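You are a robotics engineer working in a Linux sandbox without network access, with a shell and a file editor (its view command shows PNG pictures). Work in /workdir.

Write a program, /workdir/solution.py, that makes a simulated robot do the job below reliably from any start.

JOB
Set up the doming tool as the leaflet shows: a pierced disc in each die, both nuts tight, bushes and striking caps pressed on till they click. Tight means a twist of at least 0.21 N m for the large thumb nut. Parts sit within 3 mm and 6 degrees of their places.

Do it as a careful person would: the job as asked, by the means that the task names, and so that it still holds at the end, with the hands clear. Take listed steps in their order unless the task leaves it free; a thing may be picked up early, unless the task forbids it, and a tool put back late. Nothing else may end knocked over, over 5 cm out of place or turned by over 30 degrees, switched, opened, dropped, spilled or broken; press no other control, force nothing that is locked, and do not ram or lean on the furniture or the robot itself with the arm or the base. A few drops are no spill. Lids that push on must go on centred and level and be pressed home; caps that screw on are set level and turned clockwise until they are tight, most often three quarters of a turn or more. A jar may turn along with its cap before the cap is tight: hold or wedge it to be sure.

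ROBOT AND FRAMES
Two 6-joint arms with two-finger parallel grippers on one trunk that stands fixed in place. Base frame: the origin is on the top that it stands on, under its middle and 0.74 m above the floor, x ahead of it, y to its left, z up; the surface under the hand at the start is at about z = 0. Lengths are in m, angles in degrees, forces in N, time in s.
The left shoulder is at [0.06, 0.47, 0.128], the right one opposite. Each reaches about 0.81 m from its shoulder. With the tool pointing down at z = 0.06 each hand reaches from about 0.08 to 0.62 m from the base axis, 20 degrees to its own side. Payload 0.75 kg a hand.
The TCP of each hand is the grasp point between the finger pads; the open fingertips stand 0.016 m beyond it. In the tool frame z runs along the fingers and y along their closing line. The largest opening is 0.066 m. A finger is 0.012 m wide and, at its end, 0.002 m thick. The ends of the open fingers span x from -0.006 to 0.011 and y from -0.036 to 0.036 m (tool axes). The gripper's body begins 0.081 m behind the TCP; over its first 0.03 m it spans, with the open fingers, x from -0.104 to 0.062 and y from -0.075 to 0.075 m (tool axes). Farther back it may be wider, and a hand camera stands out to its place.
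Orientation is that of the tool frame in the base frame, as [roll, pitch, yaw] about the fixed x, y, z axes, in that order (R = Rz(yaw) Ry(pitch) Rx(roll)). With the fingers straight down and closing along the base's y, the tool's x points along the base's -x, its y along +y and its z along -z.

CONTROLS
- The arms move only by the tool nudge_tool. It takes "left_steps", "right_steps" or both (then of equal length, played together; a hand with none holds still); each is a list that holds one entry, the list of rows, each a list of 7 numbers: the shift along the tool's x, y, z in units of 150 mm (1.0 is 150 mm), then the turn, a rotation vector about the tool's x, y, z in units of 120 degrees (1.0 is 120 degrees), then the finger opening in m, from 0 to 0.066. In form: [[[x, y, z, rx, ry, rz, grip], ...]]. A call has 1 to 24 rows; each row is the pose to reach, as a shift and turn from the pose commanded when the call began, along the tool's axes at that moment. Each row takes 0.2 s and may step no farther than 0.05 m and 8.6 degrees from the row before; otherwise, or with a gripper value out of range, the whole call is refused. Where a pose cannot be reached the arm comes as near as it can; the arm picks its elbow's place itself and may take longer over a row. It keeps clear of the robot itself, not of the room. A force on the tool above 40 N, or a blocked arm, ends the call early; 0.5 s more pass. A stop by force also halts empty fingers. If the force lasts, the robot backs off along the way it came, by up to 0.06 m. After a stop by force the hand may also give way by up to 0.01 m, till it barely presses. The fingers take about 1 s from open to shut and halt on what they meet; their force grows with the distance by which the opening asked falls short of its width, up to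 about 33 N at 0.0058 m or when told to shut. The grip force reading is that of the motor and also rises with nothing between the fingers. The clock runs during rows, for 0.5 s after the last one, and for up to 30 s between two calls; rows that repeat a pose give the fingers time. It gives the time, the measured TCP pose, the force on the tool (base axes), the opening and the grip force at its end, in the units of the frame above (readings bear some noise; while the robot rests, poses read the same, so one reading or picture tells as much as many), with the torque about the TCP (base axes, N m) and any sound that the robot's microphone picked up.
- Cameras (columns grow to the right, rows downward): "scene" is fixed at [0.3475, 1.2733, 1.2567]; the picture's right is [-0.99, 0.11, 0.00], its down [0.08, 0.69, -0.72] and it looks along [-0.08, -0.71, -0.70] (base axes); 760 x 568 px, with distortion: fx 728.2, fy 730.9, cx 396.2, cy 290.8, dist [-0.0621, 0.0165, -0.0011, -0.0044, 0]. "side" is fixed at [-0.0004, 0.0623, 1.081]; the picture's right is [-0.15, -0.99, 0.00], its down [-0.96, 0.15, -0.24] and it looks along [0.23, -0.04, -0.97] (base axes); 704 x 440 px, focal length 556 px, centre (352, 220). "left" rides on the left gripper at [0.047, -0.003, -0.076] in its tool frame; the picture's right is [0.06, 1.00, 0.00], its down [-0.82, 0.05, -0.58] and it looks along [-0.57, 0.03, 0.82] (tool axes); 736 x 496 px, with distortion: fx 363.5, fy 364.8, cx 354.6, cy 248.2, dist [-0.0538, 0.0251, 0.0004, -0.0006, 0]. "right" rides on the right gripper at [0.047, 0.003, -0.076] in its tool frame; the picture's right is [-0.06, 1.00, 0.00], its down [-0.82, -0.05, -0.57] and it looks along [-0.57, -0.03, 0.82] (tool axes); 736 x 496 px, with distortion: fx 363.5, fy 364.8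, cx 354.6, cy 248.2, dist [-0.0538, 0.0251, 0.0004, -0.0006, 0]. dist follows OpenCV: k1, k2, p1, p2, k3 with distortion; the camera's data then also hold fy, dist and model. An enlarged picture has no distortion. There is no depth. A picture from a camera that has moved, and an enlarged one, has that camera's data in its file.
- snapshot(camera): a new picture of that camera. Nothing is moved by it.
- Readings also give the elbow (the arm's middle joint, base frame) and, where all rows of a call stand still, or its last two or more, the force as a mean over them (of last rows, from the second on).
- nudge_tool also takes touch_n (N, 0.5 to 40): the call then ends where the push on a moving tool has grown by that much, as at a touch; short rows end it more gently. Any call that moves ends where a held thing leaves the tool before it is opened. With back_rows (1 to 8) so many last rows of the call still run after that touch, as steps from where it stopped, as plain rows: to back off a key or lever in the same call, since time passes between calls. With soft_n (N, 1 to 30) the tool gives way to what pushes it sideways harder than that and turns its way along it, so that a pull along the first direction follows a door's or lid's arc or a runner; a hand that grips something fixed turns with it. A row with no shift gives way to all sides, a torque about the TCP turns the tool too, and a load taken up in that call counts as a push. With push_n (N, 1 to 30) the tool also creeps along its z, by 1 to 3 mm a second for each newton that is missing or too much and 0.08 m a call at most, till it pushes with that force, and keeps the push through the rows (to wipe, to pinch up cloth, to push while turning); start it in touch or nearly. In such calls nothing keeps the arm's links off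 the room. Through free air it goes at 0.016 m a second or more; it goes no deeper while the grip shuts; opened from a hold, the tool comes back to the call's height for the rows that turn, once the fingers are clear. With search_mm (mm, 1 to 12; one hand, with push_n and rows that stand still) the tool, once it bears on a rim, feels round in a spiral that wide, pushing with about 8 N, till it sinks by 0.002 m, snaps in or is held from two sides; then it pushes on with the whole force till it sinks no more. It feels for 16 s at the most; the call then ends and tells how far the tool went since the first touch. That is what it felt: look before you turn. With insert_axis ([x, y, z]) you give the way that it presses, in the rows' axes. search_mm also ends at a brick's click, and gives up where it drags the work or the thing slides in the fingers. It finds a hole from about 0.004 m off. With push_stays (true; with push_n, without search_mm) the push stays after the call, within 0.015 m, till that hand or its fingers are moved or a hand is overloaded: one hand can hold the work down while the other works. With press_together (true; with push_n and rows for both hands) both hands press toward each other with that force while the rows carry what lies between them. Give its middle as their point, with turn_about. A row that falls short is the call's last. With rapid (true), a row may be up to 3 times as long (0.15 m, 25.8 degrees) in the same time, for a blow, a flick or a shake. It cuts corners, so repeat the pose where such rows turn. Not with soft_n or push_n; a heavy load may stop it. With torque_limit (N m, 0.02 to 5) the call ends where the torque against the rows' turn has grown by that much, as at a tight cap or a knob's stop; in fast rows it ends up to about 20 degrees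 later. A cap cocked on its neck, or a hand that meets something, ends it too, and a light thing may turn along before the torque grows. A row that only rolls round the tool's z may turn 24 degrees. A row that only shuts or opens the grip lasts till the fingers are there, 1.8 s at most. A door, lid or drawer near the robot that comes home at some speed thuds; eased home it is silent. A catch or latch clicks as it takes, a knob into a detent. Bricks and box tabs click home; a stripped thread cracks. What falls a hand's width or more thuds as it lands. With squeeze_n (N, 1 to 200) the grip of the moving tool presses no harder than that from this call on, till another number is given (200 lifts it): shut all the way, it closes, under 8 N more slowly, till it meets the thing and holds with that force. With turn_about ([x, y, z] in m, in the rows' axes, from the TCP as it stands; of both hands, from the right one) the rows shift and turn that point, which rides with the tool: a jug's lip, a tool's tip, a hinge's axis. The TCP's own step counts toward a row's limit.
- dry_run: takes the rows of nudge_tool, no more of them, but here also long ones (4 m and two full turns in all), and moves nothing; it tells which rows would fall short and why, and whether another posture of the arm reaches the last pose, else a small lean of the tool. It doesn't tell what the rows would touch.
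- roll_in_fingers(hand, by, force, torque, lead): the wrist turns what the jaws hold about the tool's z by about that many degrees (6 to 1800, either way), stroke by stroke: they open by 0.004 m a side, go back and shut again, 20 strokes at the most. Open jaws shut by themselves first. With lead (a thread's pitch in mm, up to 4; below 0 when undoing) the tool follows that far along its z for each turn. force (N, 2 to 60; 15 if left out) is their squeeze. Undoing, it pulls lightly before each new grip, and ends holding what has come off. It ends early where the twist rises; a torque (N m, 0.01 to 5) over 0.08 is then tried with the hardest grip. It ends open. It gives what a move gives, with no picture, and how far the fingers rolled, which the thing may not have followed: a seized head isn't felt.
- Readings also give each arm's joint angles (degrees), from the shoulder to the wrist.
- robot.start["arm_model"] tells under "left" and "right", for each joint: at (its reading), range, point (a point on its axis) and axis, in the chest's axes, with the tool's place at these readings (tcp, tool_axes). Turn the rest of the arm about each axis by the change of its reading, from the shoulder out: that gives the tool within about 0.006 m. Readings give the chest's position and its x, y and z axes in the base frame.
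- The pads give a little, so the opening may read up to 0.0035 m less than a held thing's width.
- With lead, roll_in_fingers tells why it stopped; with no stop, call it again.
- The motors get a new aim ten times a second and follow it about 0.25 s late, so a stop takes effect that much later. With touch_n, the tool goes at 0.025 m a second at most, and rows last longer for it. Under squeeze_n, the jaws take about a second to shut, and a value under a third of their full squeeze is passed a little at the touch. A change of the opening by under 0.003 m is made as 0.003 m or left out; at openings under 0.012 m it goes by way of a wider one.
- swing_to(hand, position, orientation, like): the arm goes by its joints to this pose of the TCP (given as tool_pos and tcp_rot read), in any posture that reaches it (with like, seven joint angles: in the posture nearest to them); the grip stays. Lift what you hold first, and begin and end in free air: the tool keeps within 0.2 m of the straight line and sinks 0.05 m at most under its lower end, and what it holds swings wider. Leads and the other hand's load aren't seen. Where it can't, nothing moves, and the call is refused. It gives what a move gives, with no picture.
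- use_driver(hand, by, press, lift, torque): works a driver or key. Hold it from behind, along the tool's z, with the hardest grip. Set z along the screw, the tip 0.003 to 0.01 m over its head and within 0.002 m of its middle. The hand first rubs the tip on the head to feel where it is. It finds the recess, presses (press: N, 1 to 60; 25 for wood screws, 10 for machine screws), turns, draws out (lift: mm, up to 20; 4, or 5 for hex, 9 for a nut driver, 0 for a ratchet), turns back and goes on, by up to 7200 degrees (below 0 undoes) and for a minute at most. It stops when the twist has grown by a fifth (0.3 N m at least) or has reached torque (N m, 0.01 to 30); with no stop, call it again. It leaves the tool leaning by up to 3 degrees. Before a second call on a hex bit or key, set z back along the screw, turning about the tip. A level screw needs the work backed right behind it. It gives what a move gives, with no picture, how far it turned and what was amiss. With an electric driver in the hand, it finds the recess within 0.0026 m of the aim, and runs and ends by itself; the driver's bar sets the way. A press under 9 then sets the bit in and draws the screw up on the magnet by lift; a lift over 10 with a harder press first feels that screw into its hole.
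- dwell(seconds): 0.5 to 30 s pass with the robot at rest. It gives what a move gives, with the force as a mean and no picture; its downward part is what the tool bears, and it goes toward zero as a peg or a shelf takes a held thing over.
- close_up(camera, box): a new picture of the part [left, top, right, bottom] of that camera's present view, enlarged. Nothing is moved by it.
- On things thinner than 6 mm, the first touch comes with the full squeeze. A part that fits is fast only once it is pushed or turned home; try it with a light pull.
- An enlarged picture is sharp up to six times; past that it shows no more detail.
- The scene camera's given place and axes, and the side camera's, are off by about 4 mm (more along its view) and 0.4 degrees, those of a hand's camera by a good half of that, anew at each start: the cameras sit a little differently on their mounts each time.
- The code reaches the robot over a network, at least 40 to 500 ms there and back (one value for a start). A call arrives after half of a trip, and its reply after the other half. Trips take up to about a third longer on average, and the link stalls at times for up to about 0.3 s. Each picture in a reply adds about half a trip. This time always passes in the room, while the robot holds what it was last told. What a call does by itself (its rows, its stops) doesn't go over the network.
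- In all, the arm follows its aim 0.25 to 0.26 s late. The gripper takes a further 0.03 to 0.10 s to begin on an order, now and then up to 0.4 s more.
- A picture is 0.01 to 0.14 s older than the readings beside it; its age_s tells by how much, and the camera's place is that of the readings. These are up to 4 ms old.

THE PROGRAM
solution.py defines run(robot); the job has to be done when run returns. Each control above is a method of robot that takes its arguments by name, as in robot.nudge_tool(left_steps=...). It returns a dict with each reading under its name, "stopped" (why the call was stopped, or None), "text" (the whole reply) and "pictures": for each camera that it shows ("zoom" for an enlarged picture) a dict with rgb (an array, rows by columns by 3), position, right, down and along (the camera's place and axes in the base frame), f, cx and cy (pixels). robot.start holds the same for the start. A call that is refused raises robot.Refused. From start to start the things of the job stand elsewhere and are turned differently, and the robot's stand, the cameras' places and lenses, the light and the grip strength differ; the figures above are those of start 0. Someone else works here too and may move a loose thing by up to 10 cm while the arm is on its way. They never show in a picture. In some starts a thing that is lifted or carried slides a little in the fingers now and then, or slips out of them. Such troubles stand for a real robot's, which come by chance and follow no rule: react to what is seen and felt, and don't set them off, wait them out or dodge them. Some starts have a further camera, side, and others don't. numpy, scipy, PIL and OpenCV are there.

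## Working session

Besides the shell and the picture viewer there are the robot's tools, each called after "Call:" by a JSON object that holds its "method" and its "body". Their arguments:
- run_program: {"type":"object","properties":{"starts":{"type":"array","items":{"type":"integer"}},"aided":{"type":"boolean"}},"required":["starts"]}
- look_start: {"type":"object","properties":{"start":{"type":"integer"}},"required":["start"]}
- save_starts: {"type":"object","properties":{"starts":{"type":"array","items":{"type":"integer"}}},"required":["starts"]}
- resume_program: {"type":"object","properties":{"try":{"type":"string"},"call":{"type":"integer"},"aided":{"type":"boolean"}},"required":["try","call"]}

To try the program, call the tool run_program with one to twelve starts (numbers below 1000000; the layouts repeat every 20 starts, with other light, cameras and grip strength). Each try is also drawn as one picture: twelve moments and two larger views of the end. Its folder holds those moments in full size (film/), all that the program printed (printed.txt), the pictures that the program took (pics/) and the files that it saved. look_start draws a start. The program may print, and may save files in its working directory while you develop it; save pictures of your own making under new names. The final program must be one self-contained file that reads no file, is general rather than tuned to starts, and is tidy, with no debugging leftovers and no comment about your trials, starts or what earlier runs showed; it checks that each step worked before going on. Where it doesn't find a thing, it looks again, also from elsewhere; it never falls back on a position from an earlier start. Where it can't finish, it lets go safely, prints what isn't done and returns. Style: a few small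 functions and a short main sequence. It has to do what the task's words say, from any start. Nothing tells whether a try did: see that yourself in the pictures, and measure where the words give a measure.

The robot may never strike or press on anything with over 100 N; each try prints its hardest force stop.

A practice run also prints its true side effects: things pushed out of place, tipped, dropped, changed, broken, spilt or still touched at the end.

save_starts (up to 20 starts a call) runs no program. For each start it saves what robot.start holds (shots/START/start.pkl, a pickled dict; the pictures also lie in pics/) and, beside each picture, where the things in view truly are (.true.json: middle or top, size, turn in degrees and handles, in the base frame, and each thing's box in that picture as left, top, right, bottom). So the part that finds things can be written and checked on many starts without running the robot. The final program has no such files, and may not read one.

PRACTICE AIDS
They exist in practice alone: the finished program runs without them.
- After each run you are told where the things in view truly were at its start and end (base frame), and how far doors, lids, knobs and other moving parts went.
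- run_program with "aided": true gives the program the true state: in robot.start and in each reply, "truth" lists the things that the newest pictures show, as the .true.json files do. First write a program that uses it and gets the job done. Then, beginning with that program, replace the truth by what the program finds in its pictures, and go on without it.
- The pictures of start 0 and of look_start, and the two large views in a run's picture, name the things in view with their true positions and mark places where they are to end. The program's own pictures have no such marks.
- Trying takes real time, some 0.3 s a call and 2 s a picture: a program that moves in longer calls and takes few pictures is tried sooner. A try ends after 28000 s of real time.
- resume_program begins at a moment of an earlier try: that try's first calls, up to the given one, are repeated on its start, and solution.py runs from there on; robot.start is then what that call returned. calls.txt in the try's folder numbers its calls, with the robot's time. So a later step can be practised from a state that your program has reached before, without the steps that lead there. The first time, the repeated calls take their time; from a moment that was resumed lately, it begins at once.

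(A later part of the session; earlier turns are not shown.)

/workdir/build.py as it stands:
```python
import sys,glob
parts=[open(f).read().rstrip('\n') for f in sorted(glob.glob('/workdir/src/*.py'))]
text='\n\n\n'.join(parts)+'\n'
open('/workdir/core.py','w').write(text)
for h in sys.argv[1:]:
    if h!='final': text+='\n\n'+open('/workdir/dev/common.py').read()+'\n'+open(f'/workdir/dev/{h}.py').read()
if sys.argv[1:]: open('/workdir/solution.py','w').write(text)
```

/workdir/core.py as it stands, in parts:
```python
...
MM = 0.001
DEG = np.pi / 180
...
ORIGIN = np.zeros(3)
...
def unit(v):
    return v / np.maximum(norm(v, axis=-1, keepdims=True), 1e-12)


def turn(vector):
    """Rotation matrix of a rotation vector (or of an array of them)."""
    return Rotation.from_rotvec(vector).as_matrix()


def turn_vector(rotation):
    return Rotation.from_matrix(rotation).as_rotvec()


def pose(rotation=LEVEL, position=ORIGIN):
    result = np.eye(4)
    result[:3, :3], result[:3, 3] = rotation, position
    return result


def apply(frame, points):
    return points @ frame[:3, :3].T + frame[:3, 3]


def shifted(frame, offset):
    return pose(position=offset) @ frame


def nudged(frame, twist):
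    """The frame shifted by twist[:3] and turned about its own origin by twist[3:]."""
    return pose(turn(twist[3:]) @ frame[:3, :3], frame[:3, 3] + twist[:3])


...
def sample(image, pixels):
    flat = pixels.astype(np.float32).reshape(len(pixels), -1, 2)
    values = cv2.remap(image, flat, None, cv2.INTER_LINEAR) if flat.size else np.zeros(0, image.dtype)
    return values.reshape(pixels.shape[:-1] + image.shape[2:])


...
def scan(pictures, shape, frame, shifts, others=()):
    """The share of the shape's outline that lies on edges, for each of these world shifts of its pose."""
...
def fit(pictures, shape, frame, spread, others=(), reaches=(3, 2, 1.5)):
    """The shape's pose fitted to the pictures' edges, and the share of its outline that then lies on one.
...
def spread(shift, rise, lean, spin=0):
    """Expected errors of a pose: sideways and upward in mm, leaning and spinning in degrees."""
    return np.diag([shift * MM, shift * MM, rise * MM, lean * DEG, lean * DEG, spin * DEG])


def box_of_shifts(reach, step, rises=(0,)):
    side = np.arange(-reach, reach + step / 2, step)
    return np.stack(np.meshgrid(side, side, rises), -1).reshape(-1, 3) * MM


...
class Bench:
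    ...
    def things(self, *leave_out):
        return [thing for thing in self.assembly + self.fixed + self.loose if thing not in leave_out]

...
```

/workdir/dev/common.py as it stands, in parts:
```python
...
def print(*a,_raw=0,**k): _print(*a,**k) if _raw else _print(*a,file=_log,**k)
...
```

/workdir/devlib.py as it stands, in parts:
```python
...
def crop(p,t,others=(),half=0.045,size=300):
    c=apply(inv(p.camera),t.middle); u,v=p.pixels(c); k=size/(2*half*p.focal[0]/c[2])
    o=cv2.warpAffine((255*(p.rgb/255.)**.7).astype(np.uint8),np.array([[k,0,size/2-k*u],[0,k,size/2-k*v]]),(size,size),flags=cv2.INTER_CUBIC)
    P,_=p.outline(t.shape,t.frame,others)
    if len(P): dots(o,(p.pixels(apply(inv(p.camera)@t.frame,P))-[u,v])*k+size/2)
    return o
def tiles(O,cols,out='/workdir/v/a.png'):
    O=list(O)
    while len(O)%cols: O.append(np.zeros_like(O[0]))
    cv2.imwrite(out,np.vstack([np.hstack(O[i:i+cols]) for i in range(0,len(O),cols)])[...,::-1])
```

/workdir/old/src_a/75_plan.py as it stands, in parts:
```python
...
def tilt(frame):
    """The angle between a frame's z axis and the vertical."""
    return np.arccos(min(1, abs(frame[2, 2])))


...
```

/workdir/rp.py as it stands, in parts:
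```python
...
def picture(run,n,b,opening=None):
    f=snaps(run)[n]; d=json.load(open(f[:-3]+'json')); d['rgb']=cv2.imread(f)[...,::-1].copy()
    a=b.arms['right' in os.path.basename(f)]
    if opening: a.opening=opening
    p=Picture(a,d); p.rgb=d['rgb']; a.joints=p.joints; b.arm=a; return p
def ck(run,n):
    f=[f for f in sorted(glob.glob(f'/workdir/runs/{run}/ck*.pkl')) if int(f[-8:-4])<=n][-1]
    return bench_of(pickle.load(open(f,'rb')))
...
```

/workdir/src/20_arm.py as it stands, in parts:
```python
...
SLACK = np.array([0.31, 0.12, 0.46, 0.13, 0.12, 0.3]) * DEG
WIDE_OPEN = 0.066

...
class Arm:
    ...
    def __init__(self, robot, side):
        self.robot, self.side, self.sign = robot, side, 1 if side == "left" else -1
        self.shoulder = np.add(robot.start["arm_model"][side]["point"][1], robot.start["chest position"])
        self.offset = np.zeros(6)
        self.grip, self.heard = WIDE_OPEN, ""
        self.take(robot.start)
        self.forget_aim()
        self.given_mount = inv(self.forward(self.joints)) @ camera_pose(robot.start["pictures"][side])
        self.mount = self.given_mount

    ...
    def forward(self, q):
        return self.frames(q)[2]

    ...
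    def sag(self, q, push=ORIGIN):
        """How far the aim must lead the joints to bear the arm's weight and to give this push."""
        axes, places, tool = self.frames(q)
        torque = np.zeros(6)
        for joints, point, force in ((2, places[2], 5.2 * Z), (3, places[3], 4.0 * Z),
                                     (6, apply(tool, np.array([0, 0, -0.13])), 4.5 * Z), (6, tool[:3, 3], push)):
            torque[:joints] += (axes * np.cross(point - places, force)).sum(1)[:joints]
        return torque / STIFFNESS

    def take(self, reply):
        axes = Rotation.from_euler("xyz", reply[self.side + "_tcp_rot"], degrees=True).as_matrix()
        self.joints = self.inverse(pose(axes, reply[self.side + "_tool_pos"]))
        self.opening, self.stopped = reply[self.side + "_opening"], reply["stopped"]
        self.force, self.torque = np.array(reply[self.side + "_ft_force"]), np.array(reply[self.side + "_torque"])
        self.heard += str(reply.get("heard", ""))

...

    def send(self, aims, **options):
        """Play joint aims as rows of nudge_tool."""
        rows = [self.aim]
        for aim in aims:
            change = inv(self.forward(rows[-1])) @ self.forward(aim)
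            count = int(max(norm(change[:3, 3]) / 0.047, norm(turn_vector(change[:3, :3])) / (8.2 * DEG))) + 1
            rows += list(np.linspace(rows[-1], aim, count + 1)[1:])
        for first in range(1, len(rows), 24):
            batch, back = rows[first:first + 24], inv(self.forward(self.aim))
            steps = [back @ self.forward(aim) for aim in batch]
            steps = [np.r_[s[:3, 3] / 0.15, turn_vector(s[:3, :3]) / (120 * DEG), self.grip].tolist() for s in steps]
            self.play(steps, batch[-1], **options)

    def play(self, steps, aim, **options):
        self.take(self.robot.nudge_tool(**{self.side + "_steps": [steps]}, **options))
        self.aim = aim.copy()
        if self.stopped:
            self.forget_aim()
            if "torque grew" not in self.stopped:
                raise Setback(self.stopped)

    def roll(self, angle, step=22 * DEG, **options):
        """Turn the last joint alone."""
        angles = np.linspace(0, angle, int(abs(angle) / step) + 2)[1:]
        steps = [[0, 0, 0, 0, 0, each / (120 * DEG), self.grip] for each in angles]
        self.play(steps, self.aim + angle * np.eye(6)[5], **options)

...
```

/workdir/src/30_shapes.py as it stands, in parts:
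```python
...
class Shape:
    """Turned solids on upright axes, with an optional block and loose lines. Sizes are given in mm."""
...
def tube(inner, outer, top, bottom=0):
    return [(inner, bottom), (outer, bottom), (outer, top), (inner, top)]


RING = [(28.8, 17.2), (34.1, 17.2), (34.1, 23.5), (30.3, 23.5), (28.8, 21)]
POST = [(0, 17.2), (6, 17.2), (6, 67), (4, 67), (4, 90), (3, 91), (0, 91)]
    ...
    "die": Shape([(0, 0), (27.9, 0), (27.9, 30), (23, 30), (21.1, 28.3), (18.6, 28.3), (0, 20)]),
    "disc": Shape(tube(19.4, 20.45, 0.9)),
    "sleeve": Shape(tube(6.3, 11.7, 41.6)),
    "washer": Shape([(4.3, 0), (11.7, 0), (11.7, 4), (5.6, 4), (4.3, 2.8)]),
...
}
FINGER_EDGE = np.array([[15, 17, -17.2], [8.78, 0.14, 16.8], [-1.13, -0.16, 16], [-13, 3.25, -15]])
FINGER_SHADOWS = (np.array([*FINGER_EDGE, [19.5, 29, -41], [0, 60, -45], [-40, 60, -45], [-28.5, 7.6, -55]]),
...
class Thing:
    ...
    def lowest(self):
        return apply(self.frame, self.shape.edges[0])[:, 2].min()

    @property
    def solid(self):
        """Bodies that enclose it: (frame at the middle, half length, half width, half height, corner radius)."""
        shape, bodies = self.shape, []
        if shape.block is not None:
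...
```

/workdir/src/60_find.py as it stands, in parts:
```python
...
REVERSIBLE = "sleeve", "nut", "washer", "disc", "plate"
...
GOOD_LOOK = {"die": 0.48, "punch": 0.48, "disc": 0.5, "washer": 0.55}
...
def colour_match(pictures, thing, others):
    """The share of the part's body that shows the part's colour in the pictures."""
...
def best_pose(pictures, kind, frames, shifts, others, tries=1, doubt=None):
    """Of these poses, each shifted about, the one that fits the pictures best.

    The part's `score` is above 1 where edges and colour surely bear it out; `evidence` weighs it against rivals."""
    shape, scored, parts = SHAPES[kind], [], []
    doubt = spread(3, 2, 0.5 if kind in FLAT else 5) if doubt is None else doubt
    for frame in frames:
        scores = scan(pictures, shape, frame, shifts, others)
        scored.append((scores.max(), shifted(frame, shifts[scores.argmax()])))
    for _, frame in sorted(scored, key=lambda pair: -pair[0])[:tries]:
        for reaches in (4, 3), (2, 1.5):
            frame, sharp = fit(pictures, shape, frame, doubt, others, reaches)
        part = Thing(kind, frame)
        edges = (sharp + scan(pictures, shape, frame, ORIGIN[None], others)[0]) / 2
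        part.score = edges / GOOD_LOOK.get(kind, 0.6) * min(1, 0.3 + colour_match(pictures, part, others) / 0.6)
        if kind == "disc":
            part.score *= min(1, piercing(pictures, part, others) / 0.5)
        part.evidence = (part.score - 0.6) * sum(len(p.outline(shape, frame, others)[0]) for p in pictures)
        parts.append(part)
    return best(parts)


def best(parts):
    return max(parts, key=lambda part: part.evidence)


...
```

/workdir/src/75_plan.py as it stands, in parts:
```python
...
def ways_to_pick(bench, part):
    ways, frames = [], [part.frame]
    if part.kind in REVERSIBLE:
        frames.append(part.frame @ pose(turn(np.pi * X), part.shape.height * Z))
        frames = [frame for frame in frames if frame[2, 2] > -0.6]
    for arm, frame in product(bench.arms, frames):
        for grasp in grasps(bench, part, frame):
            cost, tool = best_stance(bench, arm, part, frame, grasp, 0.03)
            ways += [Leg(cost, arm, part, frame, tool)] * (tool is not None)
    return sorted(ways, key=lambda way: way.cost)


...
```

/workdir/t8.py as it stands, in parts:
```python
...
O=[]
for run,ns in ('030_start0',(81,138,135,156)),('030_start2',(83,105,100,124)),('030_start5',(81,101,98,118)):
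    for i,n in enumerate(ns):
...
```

```bash
cd /workdir && cp -r src old/src_b && python3 - <<'E'
import re
def sub(f,a,b,n=1):
    s=open('src/'+f).read(); assert s.count(a)>=1,(f,a); assert n!=1 or s.count(a)==1,(f,a,s.count(a)); open('src/'+f,'w').write(s.replace(a,b))
# arm: load, false alarms
sub('20_arm.py','self.grip, self.heard = WIDE_OPEN, ""','self.grip, self.load, self.heard = WIDE_OPEN, 0, ""')
sub('20_arm.py','''"""How far the aim must lead the joints to bear the arm's weight and to give this push."""
        axes, places, tool = self.frames(q)
        torque = np.zeros(6)
''','''"""How far the aim must lead the joints to bear the arm's weight and load, and to give this push."""
        axes, places, tool = self.frames(q)
        torque, push = np.zeros(6), push + self.load * Z
''')
sub('20_arm.py','''    def send(self, aims, **options):
        """Play joint aims as rows of nudge_tool."""
        rows = [self.aim]
        for aim in aims:
            change = inv(self.forward(rows[-1])) @ self.forward(aim)
            count = int(max(norm(change[:3, 3]) / 0.047, norm(turn_vector(change[:3, :3])) / (8.2 * DEG))) + 1
            rows += list(np.linspace(rows[-1], aim, count + 1)[1:])
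        for first in range(1, len(rows), 24):
            batch, back = rows[first:first + 24], inv(self.forward(self.aim))
            steps = [back @ self.forward(aim) for aim in batch]
            steps = [np.r_[s[:3, 3] / 0.15, turn_vector(s[:3, :3]) / (120 * DEG), self.grip].tolist() for s in steps]
            self.play(steps, batch[-1], **options)
''','''    def send(self, aims, patience=4, **options):
        """Play joint aims as rows of nudge_tool. Stretched out, the arm's own friction can stop it: then go on."""
        rows = [self.aim]
        for aim in aims:
            change = inv(self.forward(rows[-1])) @ self.forward(aim)
            count = int(max(norm(change[:3, 3]) / 0.047, norm(turn_vector(change[:3, :3])) / (8.2 * DEG))) + 1
            rows += list(np.linspace(rows[-1], aim, count + 1)[1:])
        batch, back = rows[1:25], inv(self.forward(self.aim))
        steps = [back @ self.forward(aim) for aim in batch]
        steps = [np.r_[s[:3, 3] / 0.15, turn_vector(s[:3, :3]) / (120 * DEG), self.grip].tolist() for s in steps]
        try:
            self.play(steps, batch[-1], **options)
            rest = rows[25:]
        except Setback:
            if not patience or "force" not in self.stopped or self.joints[2] > STRETCHED:
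                raise
            rest, patience = rows[norm(np.array(batch) - self.aim, axis=1).argmin() + 1:], patience - 1
        if rest:
            self.send(rest, patience, **options)
''')
sub('20_arm.py','WIDE_OPEN = 0.066','STRETCHED = 55 * DEG\nWIDE_OPEN = 0.066')
sub('20_arm.py','reply[self.side + "_opening"], reply["stopped"]','reply[self.side + "_opening"], reply.get("stopped") or ""')
# shapes
sub('30_shapes.py','''RING = [''','''def lattice():
    """The edges of a disc's bars: six knots in a ring, each tied to four points of the rim."""
    knots = np.array([(-0.5, 11.7), (10.4, 3.9), (11.1, -6.2), (-0.9, -12.4), (-9.6, -5), (-10.6, 5)])
    angles = np.array([138.5, 102.4, 78.2, 42.6, 15.4, 347.1, 322, 284.9, 261.8, 220, 195, 162.6]) * DEG
    rim = 19.4 * np.c_[np.cos(angles), np.sin(angles)]
    bars = [(knot, end - knot) for i, knot in enumerate(knots) for end in (knots[i - 1], *np.roll(rim, -2 * i, 0)[:4])]
    return [[(*(start + share * run + side * unit(run[::-1] * [1, -1])), 0.45) for share in (0.15, 0.9)]
            for start, run in bars for side in (0.5, -0.5)]


RING = [''')
sub('30_shapes.py','''    "disc": Shape(tube(19.4, 20.45, 0.9)),
''','''    "disc": Shape(tube(19.2, 20.45, 0.9)),
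''')
sub('30_shapes.py','FINGER_EDGE = np','LATTICE = Shape(tube(19.2, 20.45, 0.9), lines=lattice())\nFINGER_EDGE = np')
sub('30_shapes.py','''        return apply(self.frame, self.shape.edges[0])[:, 2].min()
''','''        return apply(self.frame, self.shape.edges[0])[:, 2].min()

    @property
    def either_way_up(self):
        return [self.frame, self.frame @ pose(turn(np.pi * X), self.shape.height * Z)]
''')
sub('75_plan.py','''    ways, frames = [], [part.frame]
    if part.kind in REVERSIBLE:
        frames.append(part.frame @ pose(turn(np.pi * X), part.shape.height * Z))
        frames = [frame for frame in frames if frame[2, 2] > -0.6]
''','''    ways, frames = [], [part.frame]
    if part.kind in REVERSIBLE:
        frames = [frame for frame in part.either_way_up if frame[2, 2] > -0.6]
''')
# find
sub('60_find.py','''        edges = (sharp + scan(pictures, shape, frame, ORIGIN[None], others)[0]) / 2
        part.score = edges / GOOD_LOOK.get(kind, 0.6) * min(1, 0.3 + colour_match(pictures, part, others) / 0.6)
''','''        part.edges = (sharp + scan(pictures, shape, frame, ORIGIN[None], others)[0]) / 2 / GOOD_LOOK.get(kind, 0.6)
        part.score = part.edges * min(1, 0.3 + colour_match(pictures, part, others) / 0.6)
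''')
sub('60_find.py','''def best(parts):''','''def close_pose(pictures, kind, frames, shifts, others, doubt, tries=1):
    """The best pose of a part that is expected here and seen from near by. Glare may have spoilt its colour."""
    part = best_pose(pictures, kind, frames, shifts, others, tries, doubt)
    part.score = max(part.score, 0.75 * part.edges)
    if kind == "disc":
        match_lattice(pictures, part, others, doubt)
    return part


def match_lattice(pictures, disc, others, doubt):
    """Pin a disc down by its bars, as its thin rim is easily mistaken for an edge of the die."""
    axis, shifts = disc.frame[:3, 2], box_of_shifts(4, 1) @ disc.frame[:3, :3].T
    frames = [side @ pose(turn(spin * DEG * Z)) for side in disc.either_way_up for spin in range(0, 360, 4)]
    scores = np.array([scan(pictures, LATTICE, frame, shifts, others) for frame in frames])
    doubt, fits = np.c_[doubt, np.r_[ORIGIN, 3 * DEG * axis]], []
    for index in np.argsort(-scores.max(1))[:3]:
        frame = shifted(frames[index], shifts[scores[index].argmax()])
        fits.append(fit(pictures, LATTICE, frame, doubt, others, (3, 2, 2, 1.5)))
    disc.frame, share = max(fits, key=lambda pair: pair[1])
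    disc.frame, disc.score = max(disc.either_way_up, key=lambda frame: frame[:3, 2] @ axis), share / 0.55


def best(parts):''')
E
python3 build.py && cat > t10.py <<'E'
from rp import *
import time
O=[]
def show(p,t,tag):
    o=crop(p,t,half=0.03,size=300); cv2.putText(o,tag,(3,14),0,.45,(255,255,0),1,cv2.LINE_AA); O.append(o)
for run,ns in ('030_start0',(81,138,135,156,90)),('030_start2',(83,105,100,124,114)),('030_start5',(81,101,98,118,110)),('030_start13',(109,0,0,0,118)):
    for i,n in enumerate(ns):
        if not n: O.append(np.zeros((300,300,3),np.uint8)); continue
        b=ck(run,n-1 if i in(0,1,4) else n+30); p=picture(run,n,b,0.054 if i<4 else 0.04); tool=p.arm.tool
        if i<4:
            t=min([t for t in (b.loose if i<2 else b.assembly) if t.kind=='disc'],key=lambda t:norm(t.middle-tool[:3,3])); others=b.things(t); fr=t.frame
        else: fr=pose(position=apply(tool,np.array([2,0,13])*MM)); others=[]
        t0=time.time(); r=best_pose([p],'disc',[fr],box_of_shifts(7,1),others,1,spread(2,2,1.5)); s=close_pose([p],'disc',[fr],box_of_shifts(7,1),others,spread(2,2,1.5))
        bad=Thing('disc',shifted(s.frame,np.array([.012,0,0]))); match_lattice([p],bad,others,spread(2,2,1.5))
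        print(run,n,'ring %.2f lattice %.2f wrong %.2f'%(r.score,s.score,bad.score),(s.middle-r.middle)/MM,(s.middle-fr[:3,3])/MM,'%.1f'%(tilt(s.frame)/DEG),'%.1fs'%(time.time()-t0)); show(p,s,'%d %.2f'%(n,s.score))
tiles(O,5)
E
python3 t10.py
```

```text
030_start0 81 ring 1.36 lattice 1.45 wrong 0.66 [-0.06 -0.09  0.18] [ 0.27 -0.57 -0.39] 0.6 1.0s
030_start0 138 ring 1.47 lattice 1.62 wrong 0.68 [-0.04 -0.01  0.04] [ 0.78  0.69 -0.2 ] 0.2 1.0s
030_start0 135 ring 1.31 lattice 1.51 wrong 0.94 [-0.18  0.07  0.56] [ 0.85 -1.5  -0.46] 0.3 0.9s
030_start0 156 ring 1.33 lattice 1.24 wrong 0.81 [-0.02 -0.01 -0.13] [-1.49  2.34  0.05] 1.1 1.3s
030_start0 90 ring 1.04 lattice 1.04 wrong 0.87 [-0.05  0.   -0.09] [-0.99  1.64 -0.64] 2.0 0.6s
030_start2 83 ring 1.42 lattice 1.55 wrong 0.69 [-0.06 -0.07  0.24] [-0.72  0.26  0.16] 0.5 0.9s
030_start2 105 ring 1.32 lattice 1.52 wrong 0.55 [-0.07  0.04  0.16] [-0.19 -0.22  0.25] 0.7 0.9s
030_start2 100 ring 0.93 lattice 1.47 wrong 0.73 [ 0.37  3.18 -0.51] [0.67 1.23 0.29] 0.2 1.0s
030_start2 124 ring 0.56 lattice 0.89 wrong 0.56 [0.09 0.04 0.05] [-0.04 -0.99  0.44] 0.3 1.9s
030_start2 114 ring 0.78 lattice 1.41 wrong 0.62 [-0.25 -1.58  0.69] [-0.57 -1.6   1.35] 1.3 0.5s
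030_start5 81 ring 1.12 lattice 0.92 wrong 0.59 [-0.19  0.17  0.54] [-2.6  -0.45  3.44] 3.2 1.1s
030_start5 101 ring 1.11 lattice 0.99 wrong 0.57 [ 0.06 -0.02 -0.43] [-0.53 -0.94  1.11] 3.1 0.8s
030_start5 98 ring 1.15 lattice 1.29 wrong 0.73 [ 0.02 -0.12 -0.86] [-0.17 -0.43  0.07] 2.6 1.0s
030_start5 118 ring 1.07 lattice 1.45 wrong 0.83 [-0.05 -0.16 -0.95] [-0.23  0.44 -0.82] 1.4 1.5s
030_start5 110 ring 1.17 lattice 1.21 wrong 0.63 [-0.26 -0.03  0.21] [-0.88  1.28 -0.78] 0.5 0.5s
030_start13 109 ring 1.18 lattice 1.23 wrong 0.64 [0.02 0.1  0.1 ] [-2.28 -0.54  1.18] 0.9 0.8s
030_start13 118 ring 0.95 lattice 1.07 wrong 0.81 [ 0.46 -1.08  0.61] [1.62 4.92 1.54] 1.0 0.5s
```

```bash
cd /workdir && python3 - <<'E'
def sub(f,a,b,n=1):
    s=open('src/'+f).read(); assert s.count(a)==1,(f,a,s.count(a)); open('src/'+f,'w').write(s.replace(a,b))
sub('60_find.py','''        fits.append(fit(pictures, LATTICE, frame, doubt, others, (3, 2, 2, 1.5)))
    disc.frame, share = max(fits, key=lambda pair: pair[1])
    disc.frame, disc.score = max(disc.either_way_up, key=lambda frame: frame[:3, 2] @ axis), share / 0.55
''','''        frame, _ = fit(pictures, LATTICE, frame, doubt, others, (3, 3, 2, 2, 1.5))
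        fits.append((scan(pictures, LATTICE, frame, ORIGIN[None], others)[0] / 0.3, frame))
    disc.score, disc.frame = max(fits, key=lambda pair: pair[0])
    DBG.append(disc.frame)
    disc.frame = max(disc.either_way_up, key=lambda frame: frame[:3, 2] @ axis)
''')
s=open('t10.py').read()
s=s.replace("O=[]\n","O=[]\nimport core; core.DBG=[]\n",1).replace("show(p,s,","s.shape=LATTICE; s.frame=core.DBG[-2]; show(p,s,")
open('t10.py','w').write(s)
E
python3 build.py && python3 t10.py
```

```text
030_start0 81 ring 1.36 lattice 1.73 wrong 0.82 [-0.06 -0.09  0.18] [ 0.27 -0.57 -0.39] 0.6 1.1s
030_start0 138 ring 1.47 lattice 1.86 wrong 0.89 [-0.    0.03  0.04] [ 0.82  0.73 -0.2 ] 0.3 1.0s
030_start0 135 ring 1.31 lattice 1.56 wrong 1.05 [-0.18  0.07  0.57] [ 0.84 -1.5  -0.45] 0.3 1.1s
030_start0 156 ring 1.33 lattice 1.55 wrong 1.15 [-0.01  0.01  0.06] [-1.49  2.36  0.24] 1.1 1.5s
030_start0 90 ring 1.04 lattice 1.36 wrong 0.68 [-0.03 -0.76  0.07] [-0.98  0.88 -0.48] 2.8 0.5s
030_start2 83 ring 1.42 lattice 1.86 wrong 0.87 [0.01 0.02 0.02] [-0.65  0.35 -0.06] 0.5 0.9s
030_start2 105 ring 1.32 lattice 1.69 wrong 0.71 [-0.08  0.04  0.15] [-0.2  -0.21  0.23] 0.7 0.8s
030_start2 100 ring 0.93 lattice 1.40 wrong 1.00 [-0.7   2.07 -0.52] [-0.41  0.12  0.28] 0.7 1.2s
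030_start2 124 ring 0.56 lattice 1.04 wrong 0.79 [ 0.07 -0.04  0.29] [-0.06 -1.08  0.68] 0.3 1.3s
030_start2 114 ring 0.78 lattice 1.50 wrong 0.69 [-0.25 -1.58  0.72] [-0.57 -1.61  1.38] 1.2 0.7s
030_start5 81 ring 1.12 lattice 1.59 wrong 0.83 [0.55 1.24 1.45] [-1.86  0.62  4.36] 2.3 0.9s
030_start5 101 ring 1.11 lattice 1.63 wrong 0.79 [ 0.07 -0.03 -0.44] [-0.53 -0.96  1.11] 3.2 0.8s
030_start5 98 ring 1.15 lattice 1.42 wrong 0.86 [ 0.02 -0.09 -0.18] [-0.17 -0.4   0.74] 3.2 0.9s
030_start5 118 ring 1.07 lattice 1.31 wrong 0.98 [ 0.01 -0.13 -0.66] [-0.17  0.47 -0.52] 2.2 1.2s
030_start5 110 ring 1.17 lattice 1.61 wrong 0.76 [-0.3  -0.06  0.25] [-0.91  1.25 -0.74] 0.3 0.5s
030_start13 109 ring 1.18 lattice 1.73 wrong 0.88 [0.02 0.1  0.11] [-2.28 -0.53  1.18] 0.9 0.7s
030_start13 118 ring 0.95 lattice 1.16 wrong 1.09 [0.05 2.66 0.34] [1.2  8.66 1.27] 0.7 0.5s
```

```bash
cd /workdir && python3 - <<'E'
import re
def sub(f,a,b,n=1):
    s=open('src/'+f).read(); assert s.count(a)==1,(f,a,s.count(a)); open('src/'+f,'w').write(s.replace(a,b))
s=open('src/60_find.py').read()
a=s.index('def match_lattice'); b=s.index('def best(parts)')
s=s[:a]+'''def match_lattice(picture, disc, others, doubt):
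    """Pin a disc down by its bars, as its thin rim is easily mistaken for an edge of the die."""
    axis, matches = disc.frame[:3, 2], []
    for side in disc.either_way_up:
        pixels = picture.pixels(apply(inv(picture.camera) @ side, box_of_shifts(25, 0.25, [0.45]))).reshape(201, 201, 2)
        face = sample(picture.image, pixels)
        bars = np.tanh((face - cv2.GaussianBlur(face, (0, 0), 3)) / 0.05) * sample(picture.clear, pixels)[..., None]
        for spin in turn(np.arange(0, 360, 3)[:, None] * DEG * Z):
            drawing = np.zeros((153, 153), np.uint8)
            cv2.polylines(drawing, np.int32(64 * (BARS @ spin[:2, :2].T + 19)), False, 255, 3, cv2.LINE_AA, 4)
            drawing = np.float32(drawing) - cv2.GaussianBlur(np.float32(drawing), (0, 0), 3)
            match = norm([cv2.matchTemplate(each, drawing, cv2.TM_CCORR_NORMED) for each in cv2.split(bars)], axis=0)
            y, x = np.unravel_index(match.argmax(), match.shape)
            matches.append((match.max(), side @ pose(spin, np.array([x - 24, y - 24, 0]) * MM / 4)))
    score, frame = max(matches, key=lambda pair: pair[0])
    disc.frame, _ = fit([picture], LATTICE, frame, np.c_[doubt, np.r_[ORIGIN, 2 * DEG * axis]], others, (2, 2, 1.5))
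    DBG.append(disc.frame); disc.second=sorted(m[0] for m in matches)[-8]
    disc.score, disc.frame = score / 0.3, max(disc.either_way_up, key=lambda frame: frame[:3, 2] @ axis)


'''+s[b:]
s=s.replace("match_lattice(pictures, part,","match_lattice(pictures[0], part,")
open('src/60_find.py','w').write(s)
s=open('src/30_shapes.py').read()
a=s.index('def lattice'); b=s.index('RING = [')
s=s[:a]+'''def disc_bars():
    """The ends of a disc's bars: six knots in a ring, each tied to the middle and to four points of the rim."""
    knots = np.array([(-0.5, 11.7), (10.4, 3.9), (11.1, -6.2), (-0.9, -12.4), (-9.6, -5), (-10.6, 5)])
    angles = np.array([138.5, 102.4, 78.2, 42.6, 15.4, 347.1, 322, 284.9, 261.8, 220, 195, 162.6]) * DEG
    rim = 19.4 * np.c_[np.cos(angles), np.sin(angles)]
    return np.array([(knot, end) for i, knot in enumerate(knots)
                     for end in (knots[i - 1], (0, 0), *np.roll(rim, -2 * i, 0)[:4])])


def bar_edges(bars):
    return [[(*(a + share * (b - a) + side * unit(b - a)[::-1] * [1, -1]), 0.45) for share in (0.15, 0.9)]
            for a, b in bars if b.any() for side in (0.5, -0.5)]


BARS = disc_bars()
'''+s[b:]
s=s.replace("lines=lattice()","lines=bar_edges(BARS)")
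open('src/30_shapes.py','w').write(s)
s=open('t10.py').read()
s=s.replace("match_lattice([p],","match_lattice(p,").replace("[.012,0,0]","[.014,0,0]").replace("lattice %.2f wrong","lattice %.2f/%.2f wrong").replace("s.score,bad","s.score,s.second/.3,bad")
open('t10.py','w').write(s)
E
python3 build.py && python3 t10.py
```

```text
030_start0 81 ring 1.36 lattice 3.10/1.20 wrong 0.69 [-0.04 -0.11  0.12] [ 0.29 -0.59 -0.45] 0.5 3.4s
030_start0 138 ring 1.47 lattice 2.99/1.13 wrong 0.68 [-0.04 -0.01  0.05] [ 0.78  0.69 -0.19] 0.2 4.2s
030_start0 135 ring 1.31 lattice 2.67/0.98 wrong 0.61 [-0.18  0.06  0.56] [ 0.84 -1.5  -0.46] 0.3 3.8s
030_start0 156 ring 1.33 lattice 2.64/1.07 wrong 0.61 [ 0.02 -0.05  0.4 ] [-1.46  2.3   0.58] 1.0 3.8s
030_start0 90 ring 1.04 lattice 1.54/0.71 wrong 0.60 [-0.04 -0.33  0.77] [-0.99  1.3   0.21] 1.1 4.4s
030_start2 83 ring 1.42 lattice 2.97/1.15 wrong 0.70 [-0.05 -0.07  0.22] [-0.71  0.26  0.14] 0.5 4.5s
030_start2 105 ring 1.32 lattice 3.12/1.19 wrong 0.73 [-0.11  0.04  0.03] [-0.23 -0.22  0.11] 0.7 3.4s
030_start2 100 ring 0.93 lattice 2.46/1.04 wrong 0.60 [ 0.38  3.18 -0.49] [0.67 1.23 0.31] 0.2 4.2s
030_start2 124 ring 0.56 lattice 2.50/0.97 wrong 0.70 [ 0.35 -1.43  0.99] [ 0.23 -2.46  1.38] 0.3 4.2s
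030_start2 114 ring 0.78 lattice 2.61/1.10 wrong 0.56 [-0.25 -1.58  0.69] [-0.57 -1.6   1.36] 1.2 3.8s
030_start5 81 ring 1.12 lattice 2.63/1.04 wrong 0.69 [ 0.85  0.38 -2.95] [-1.56 -0.24 -0.05] 2.2 4.4s
030_start5 101 ring 1.11 lattice 2.54/1.11 wrong 0.70 [ 0.11 -0.18 -2.18] [-0.49 -1.11 -0.63] 0.9 3.6s
030_start5 98 ring 1.15 lattice 2.50/1.12 wrong 0.66 [ 0.03 -0.21 -1.54] [-0.15 -0.53 -0.62] 1.5 3.7s
030_start5 118 ring 1.07 lattice 2.75/1.03 wrong 0.60 [-0.05 -0.17 -0.96] [-0.23  0.44 -0.83] 1.4 4.1s
030_start5 110 ring 1.17 lattice 2.48/1.04 wrong 0.74 [-0.28 -0.11  0.14] [-0.9   1.2  -0.84] 0.5 3.8s
030_start13 109 ring 1.18 lattice 2.66/1.05 wrong 0.68 [ 0.1   0.29 -0.01] [-2.2  -0.34  1.06] 0.7 4.2s
030_start13 118 ring 0.95 lattice 0.76/0.55 wrong 0.49 [ 0.54  1.35 -0.05] [1.69 7.35 0.88] 1.1 3.5s
```

```bash
cd /workdir && python3 - <<'E'
s=open('src/60_find.py').read()
a=s.index('def match_lattice'); b=s.index('def best(parts)')
s=s[:a]+'''def fine_detail(image):
    return np.float32(image) - cv2.GaussianBlur(np.float32(image), (0, 0), 2)


def match_lattice(picture, disc, others, doubt):
    """Pin a disc down by its bars, as its thin rim is easily mistaken for an edge of the die."""
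    spins, matches = turn(np.arange(0, 360, 4)[:, None] * DEG * Z), []
    drawings = [fine_detail(cv2.polylines(np.zeros((77, 77), np.uint8), np.int32(32 * (BARS @ spin[:2, :2].T + 19)),
                                          False, 255, 1, cv2.LINE_AA, 4)) for spin in spins]
    for side, lean in product(disc.either_way_up, (-5 * DEG, 0, 5 * DEG)):
        side = nudged(side, np.r_[ORIGIN, lean * picture.camera[:3, 0]])
        pixels = picture.pixels(apply(inv(picture.camera) @ side, box_of_shifts(25, 0.5, [0.45]))).reshape(101, 101, 2)
        face = np.tanh(fine_detail(sample(picture.image, pixels)) / 0.05) * sample(picture.clear, pixels)[..., None]
        for spin, drawing in zip(spins, drawings):
            match = norm([cv2.matchTemplate(face[..., band], drawing, cv2.TM_CCORR_NORMED) for band in (0, 2)], axis=0)
            y, x = np.unravel_index(match.argmax(), match.shape)
            matches.append((match.max(), side @ pose(spin, np.array([x - 12, y - 12, 0]) * MM / 2)))
    (score, frame), axis = max(matches, key=lambda pair: pair[0]), disc.frame[:3, 2]
    disc.frame, _ = fit([picture], LATTICE, frame, np.c_[doubt, np.r_[ORIGIN, 2 * DEG * axis]], others, (2, 2, 2, 1.5))
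    DBG.append(disc.frame); disc.second=sorted(m[0] for m in matches)[-12]
    disc.score, disc.frame = score / 0.3, max(disc.either_way_up, key=lambda frame: frame[:3, 2] @ axis)


'''+s[b:]
open('src/60_find.py','w').write(s)
s=open('t10.py').read()
s=s.replace("(109,0,0,0,118)","(109,0,0,0,118)),('030_start13',(0,0,0,0,116)").replace("np.array([2,0,13])","np.array([2,0,13] if '13' not in run else [-1,0,11])")
open('t10.py','w').write(s)
E
python3 build.py && python3 t10.py
```

```text
030_start0 81 ring 1.36 lattice 2.01/0.86 wrong 0.51 [-0.06 -0.09  0.18] [ 0.27 -0.57 -0.38] 0.6 2.1s
030_start0 138 ring 1.47 lattice 1.96/0.81 wrong 0.49 [-0.04 -0.01  0.05] [ 0.78  0.69 -0.19] 0.2 2.2s
030_start0 135 ring 1.31 lattice 2.07/0.80 wrong 0.48 [-0.18  0.07  0.56] [ 0.85 -1.5  -0.46] 0.2 2.2s
030_start0 156 ring 1.33 lattice 2.21/0.87 wrong 0.53 [ 0.04 -0.06 -0.05] [-1.44  2.29  0.14] 3.7 2.2s
030_start0 90 ring 1.04 lattice 1.17/0.63 wrong 0.45 [-0.09 -0.17  0.65] [-1.03  1.46  0.1 ] 5.9 2.2s
030_start2 83 ring 1.42 lattice 2.00/0.85 wrong 0.47 [-0.06 -0.06  0.27] [-0.72  0.26  0.19] 0.5 1.9s
030_start2 105 ring 1.32 lattice 2.12/0.87 wrong 0.55 [-0.06  0.04  0.2 ] [-0.19 -0.22  0.28] 0.8 1.8s
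030_start2 100 ring 0.93 lattice 1.83/0.85 wrong 0.47 [ 0.43  3.14 -0.65] [0.72 1.19 0.16] 4.8 2.0s
030_start2 124 ring 0.56 lattice 1.97/0.79 wrong 0.51 [ 0.35 -1.43  1.02] [ 0.22 -2.46  1.41] 0.3 2.2s
030_start2 114 ring 0.78 lattice 2.20/0.88 wrong 0.51 [-0.25 -1.58  0.73] [-0.57 -1.61  1.39] 1.2 2.6s
030_start5 81 ring 1.12 lattice 1.84/0.80 wrong 0.50 [ 0.88  0.39 -3.08] [-1.54 -0.23 -0.17] 2.3 2.5s
030_start5 101 ring 1.11 lattice 2.01/0.88 wrong 0.52 [-0.04 -0.16 -1.58] [-0.63 -1.09 -0.04] 2.7 2.5s
030_start5 98 ring 1.15 lattice 1.95/0.92 wrong 0.48 [ 0.04 -0.22 -1.59] [-0.14 -0.53 -0.66] 1.5 2.3s
030_start5 118 ring 1.07 lattice 1.88/0.88 wrong 0.47 [-0.05 -0.16 -0.95] [-0.23  0.45 -0.81] 1.4 2.2s
030_start5 110 ring 1.17 lattice 1.41/0.76 wrong 0.49 [-0.3  -0.07  0.11] [-0.92  1.25 -0.87] 0.3 2.5s
030_start13 109 ring 1.18 lattice 1.72/0.68 wrong 0.49 [ 0.15  0.42 -0.1 ] [-2.15 -0.22  0.97] 0.6 2.1s
030_start13 118 ring 1.03 lattice 1.00/0.41 wrong 0.43 [-0.05 -1.84  0.77] [0.35 1.25 0.54] 0.9 1.8s
030_start13 116 ring 1.08 lattice 1.08/0.54 wrong 0.48 [ 0.07 -0.9   0.45] [0.27 1.09 0.65] 0.5 2.3s
```

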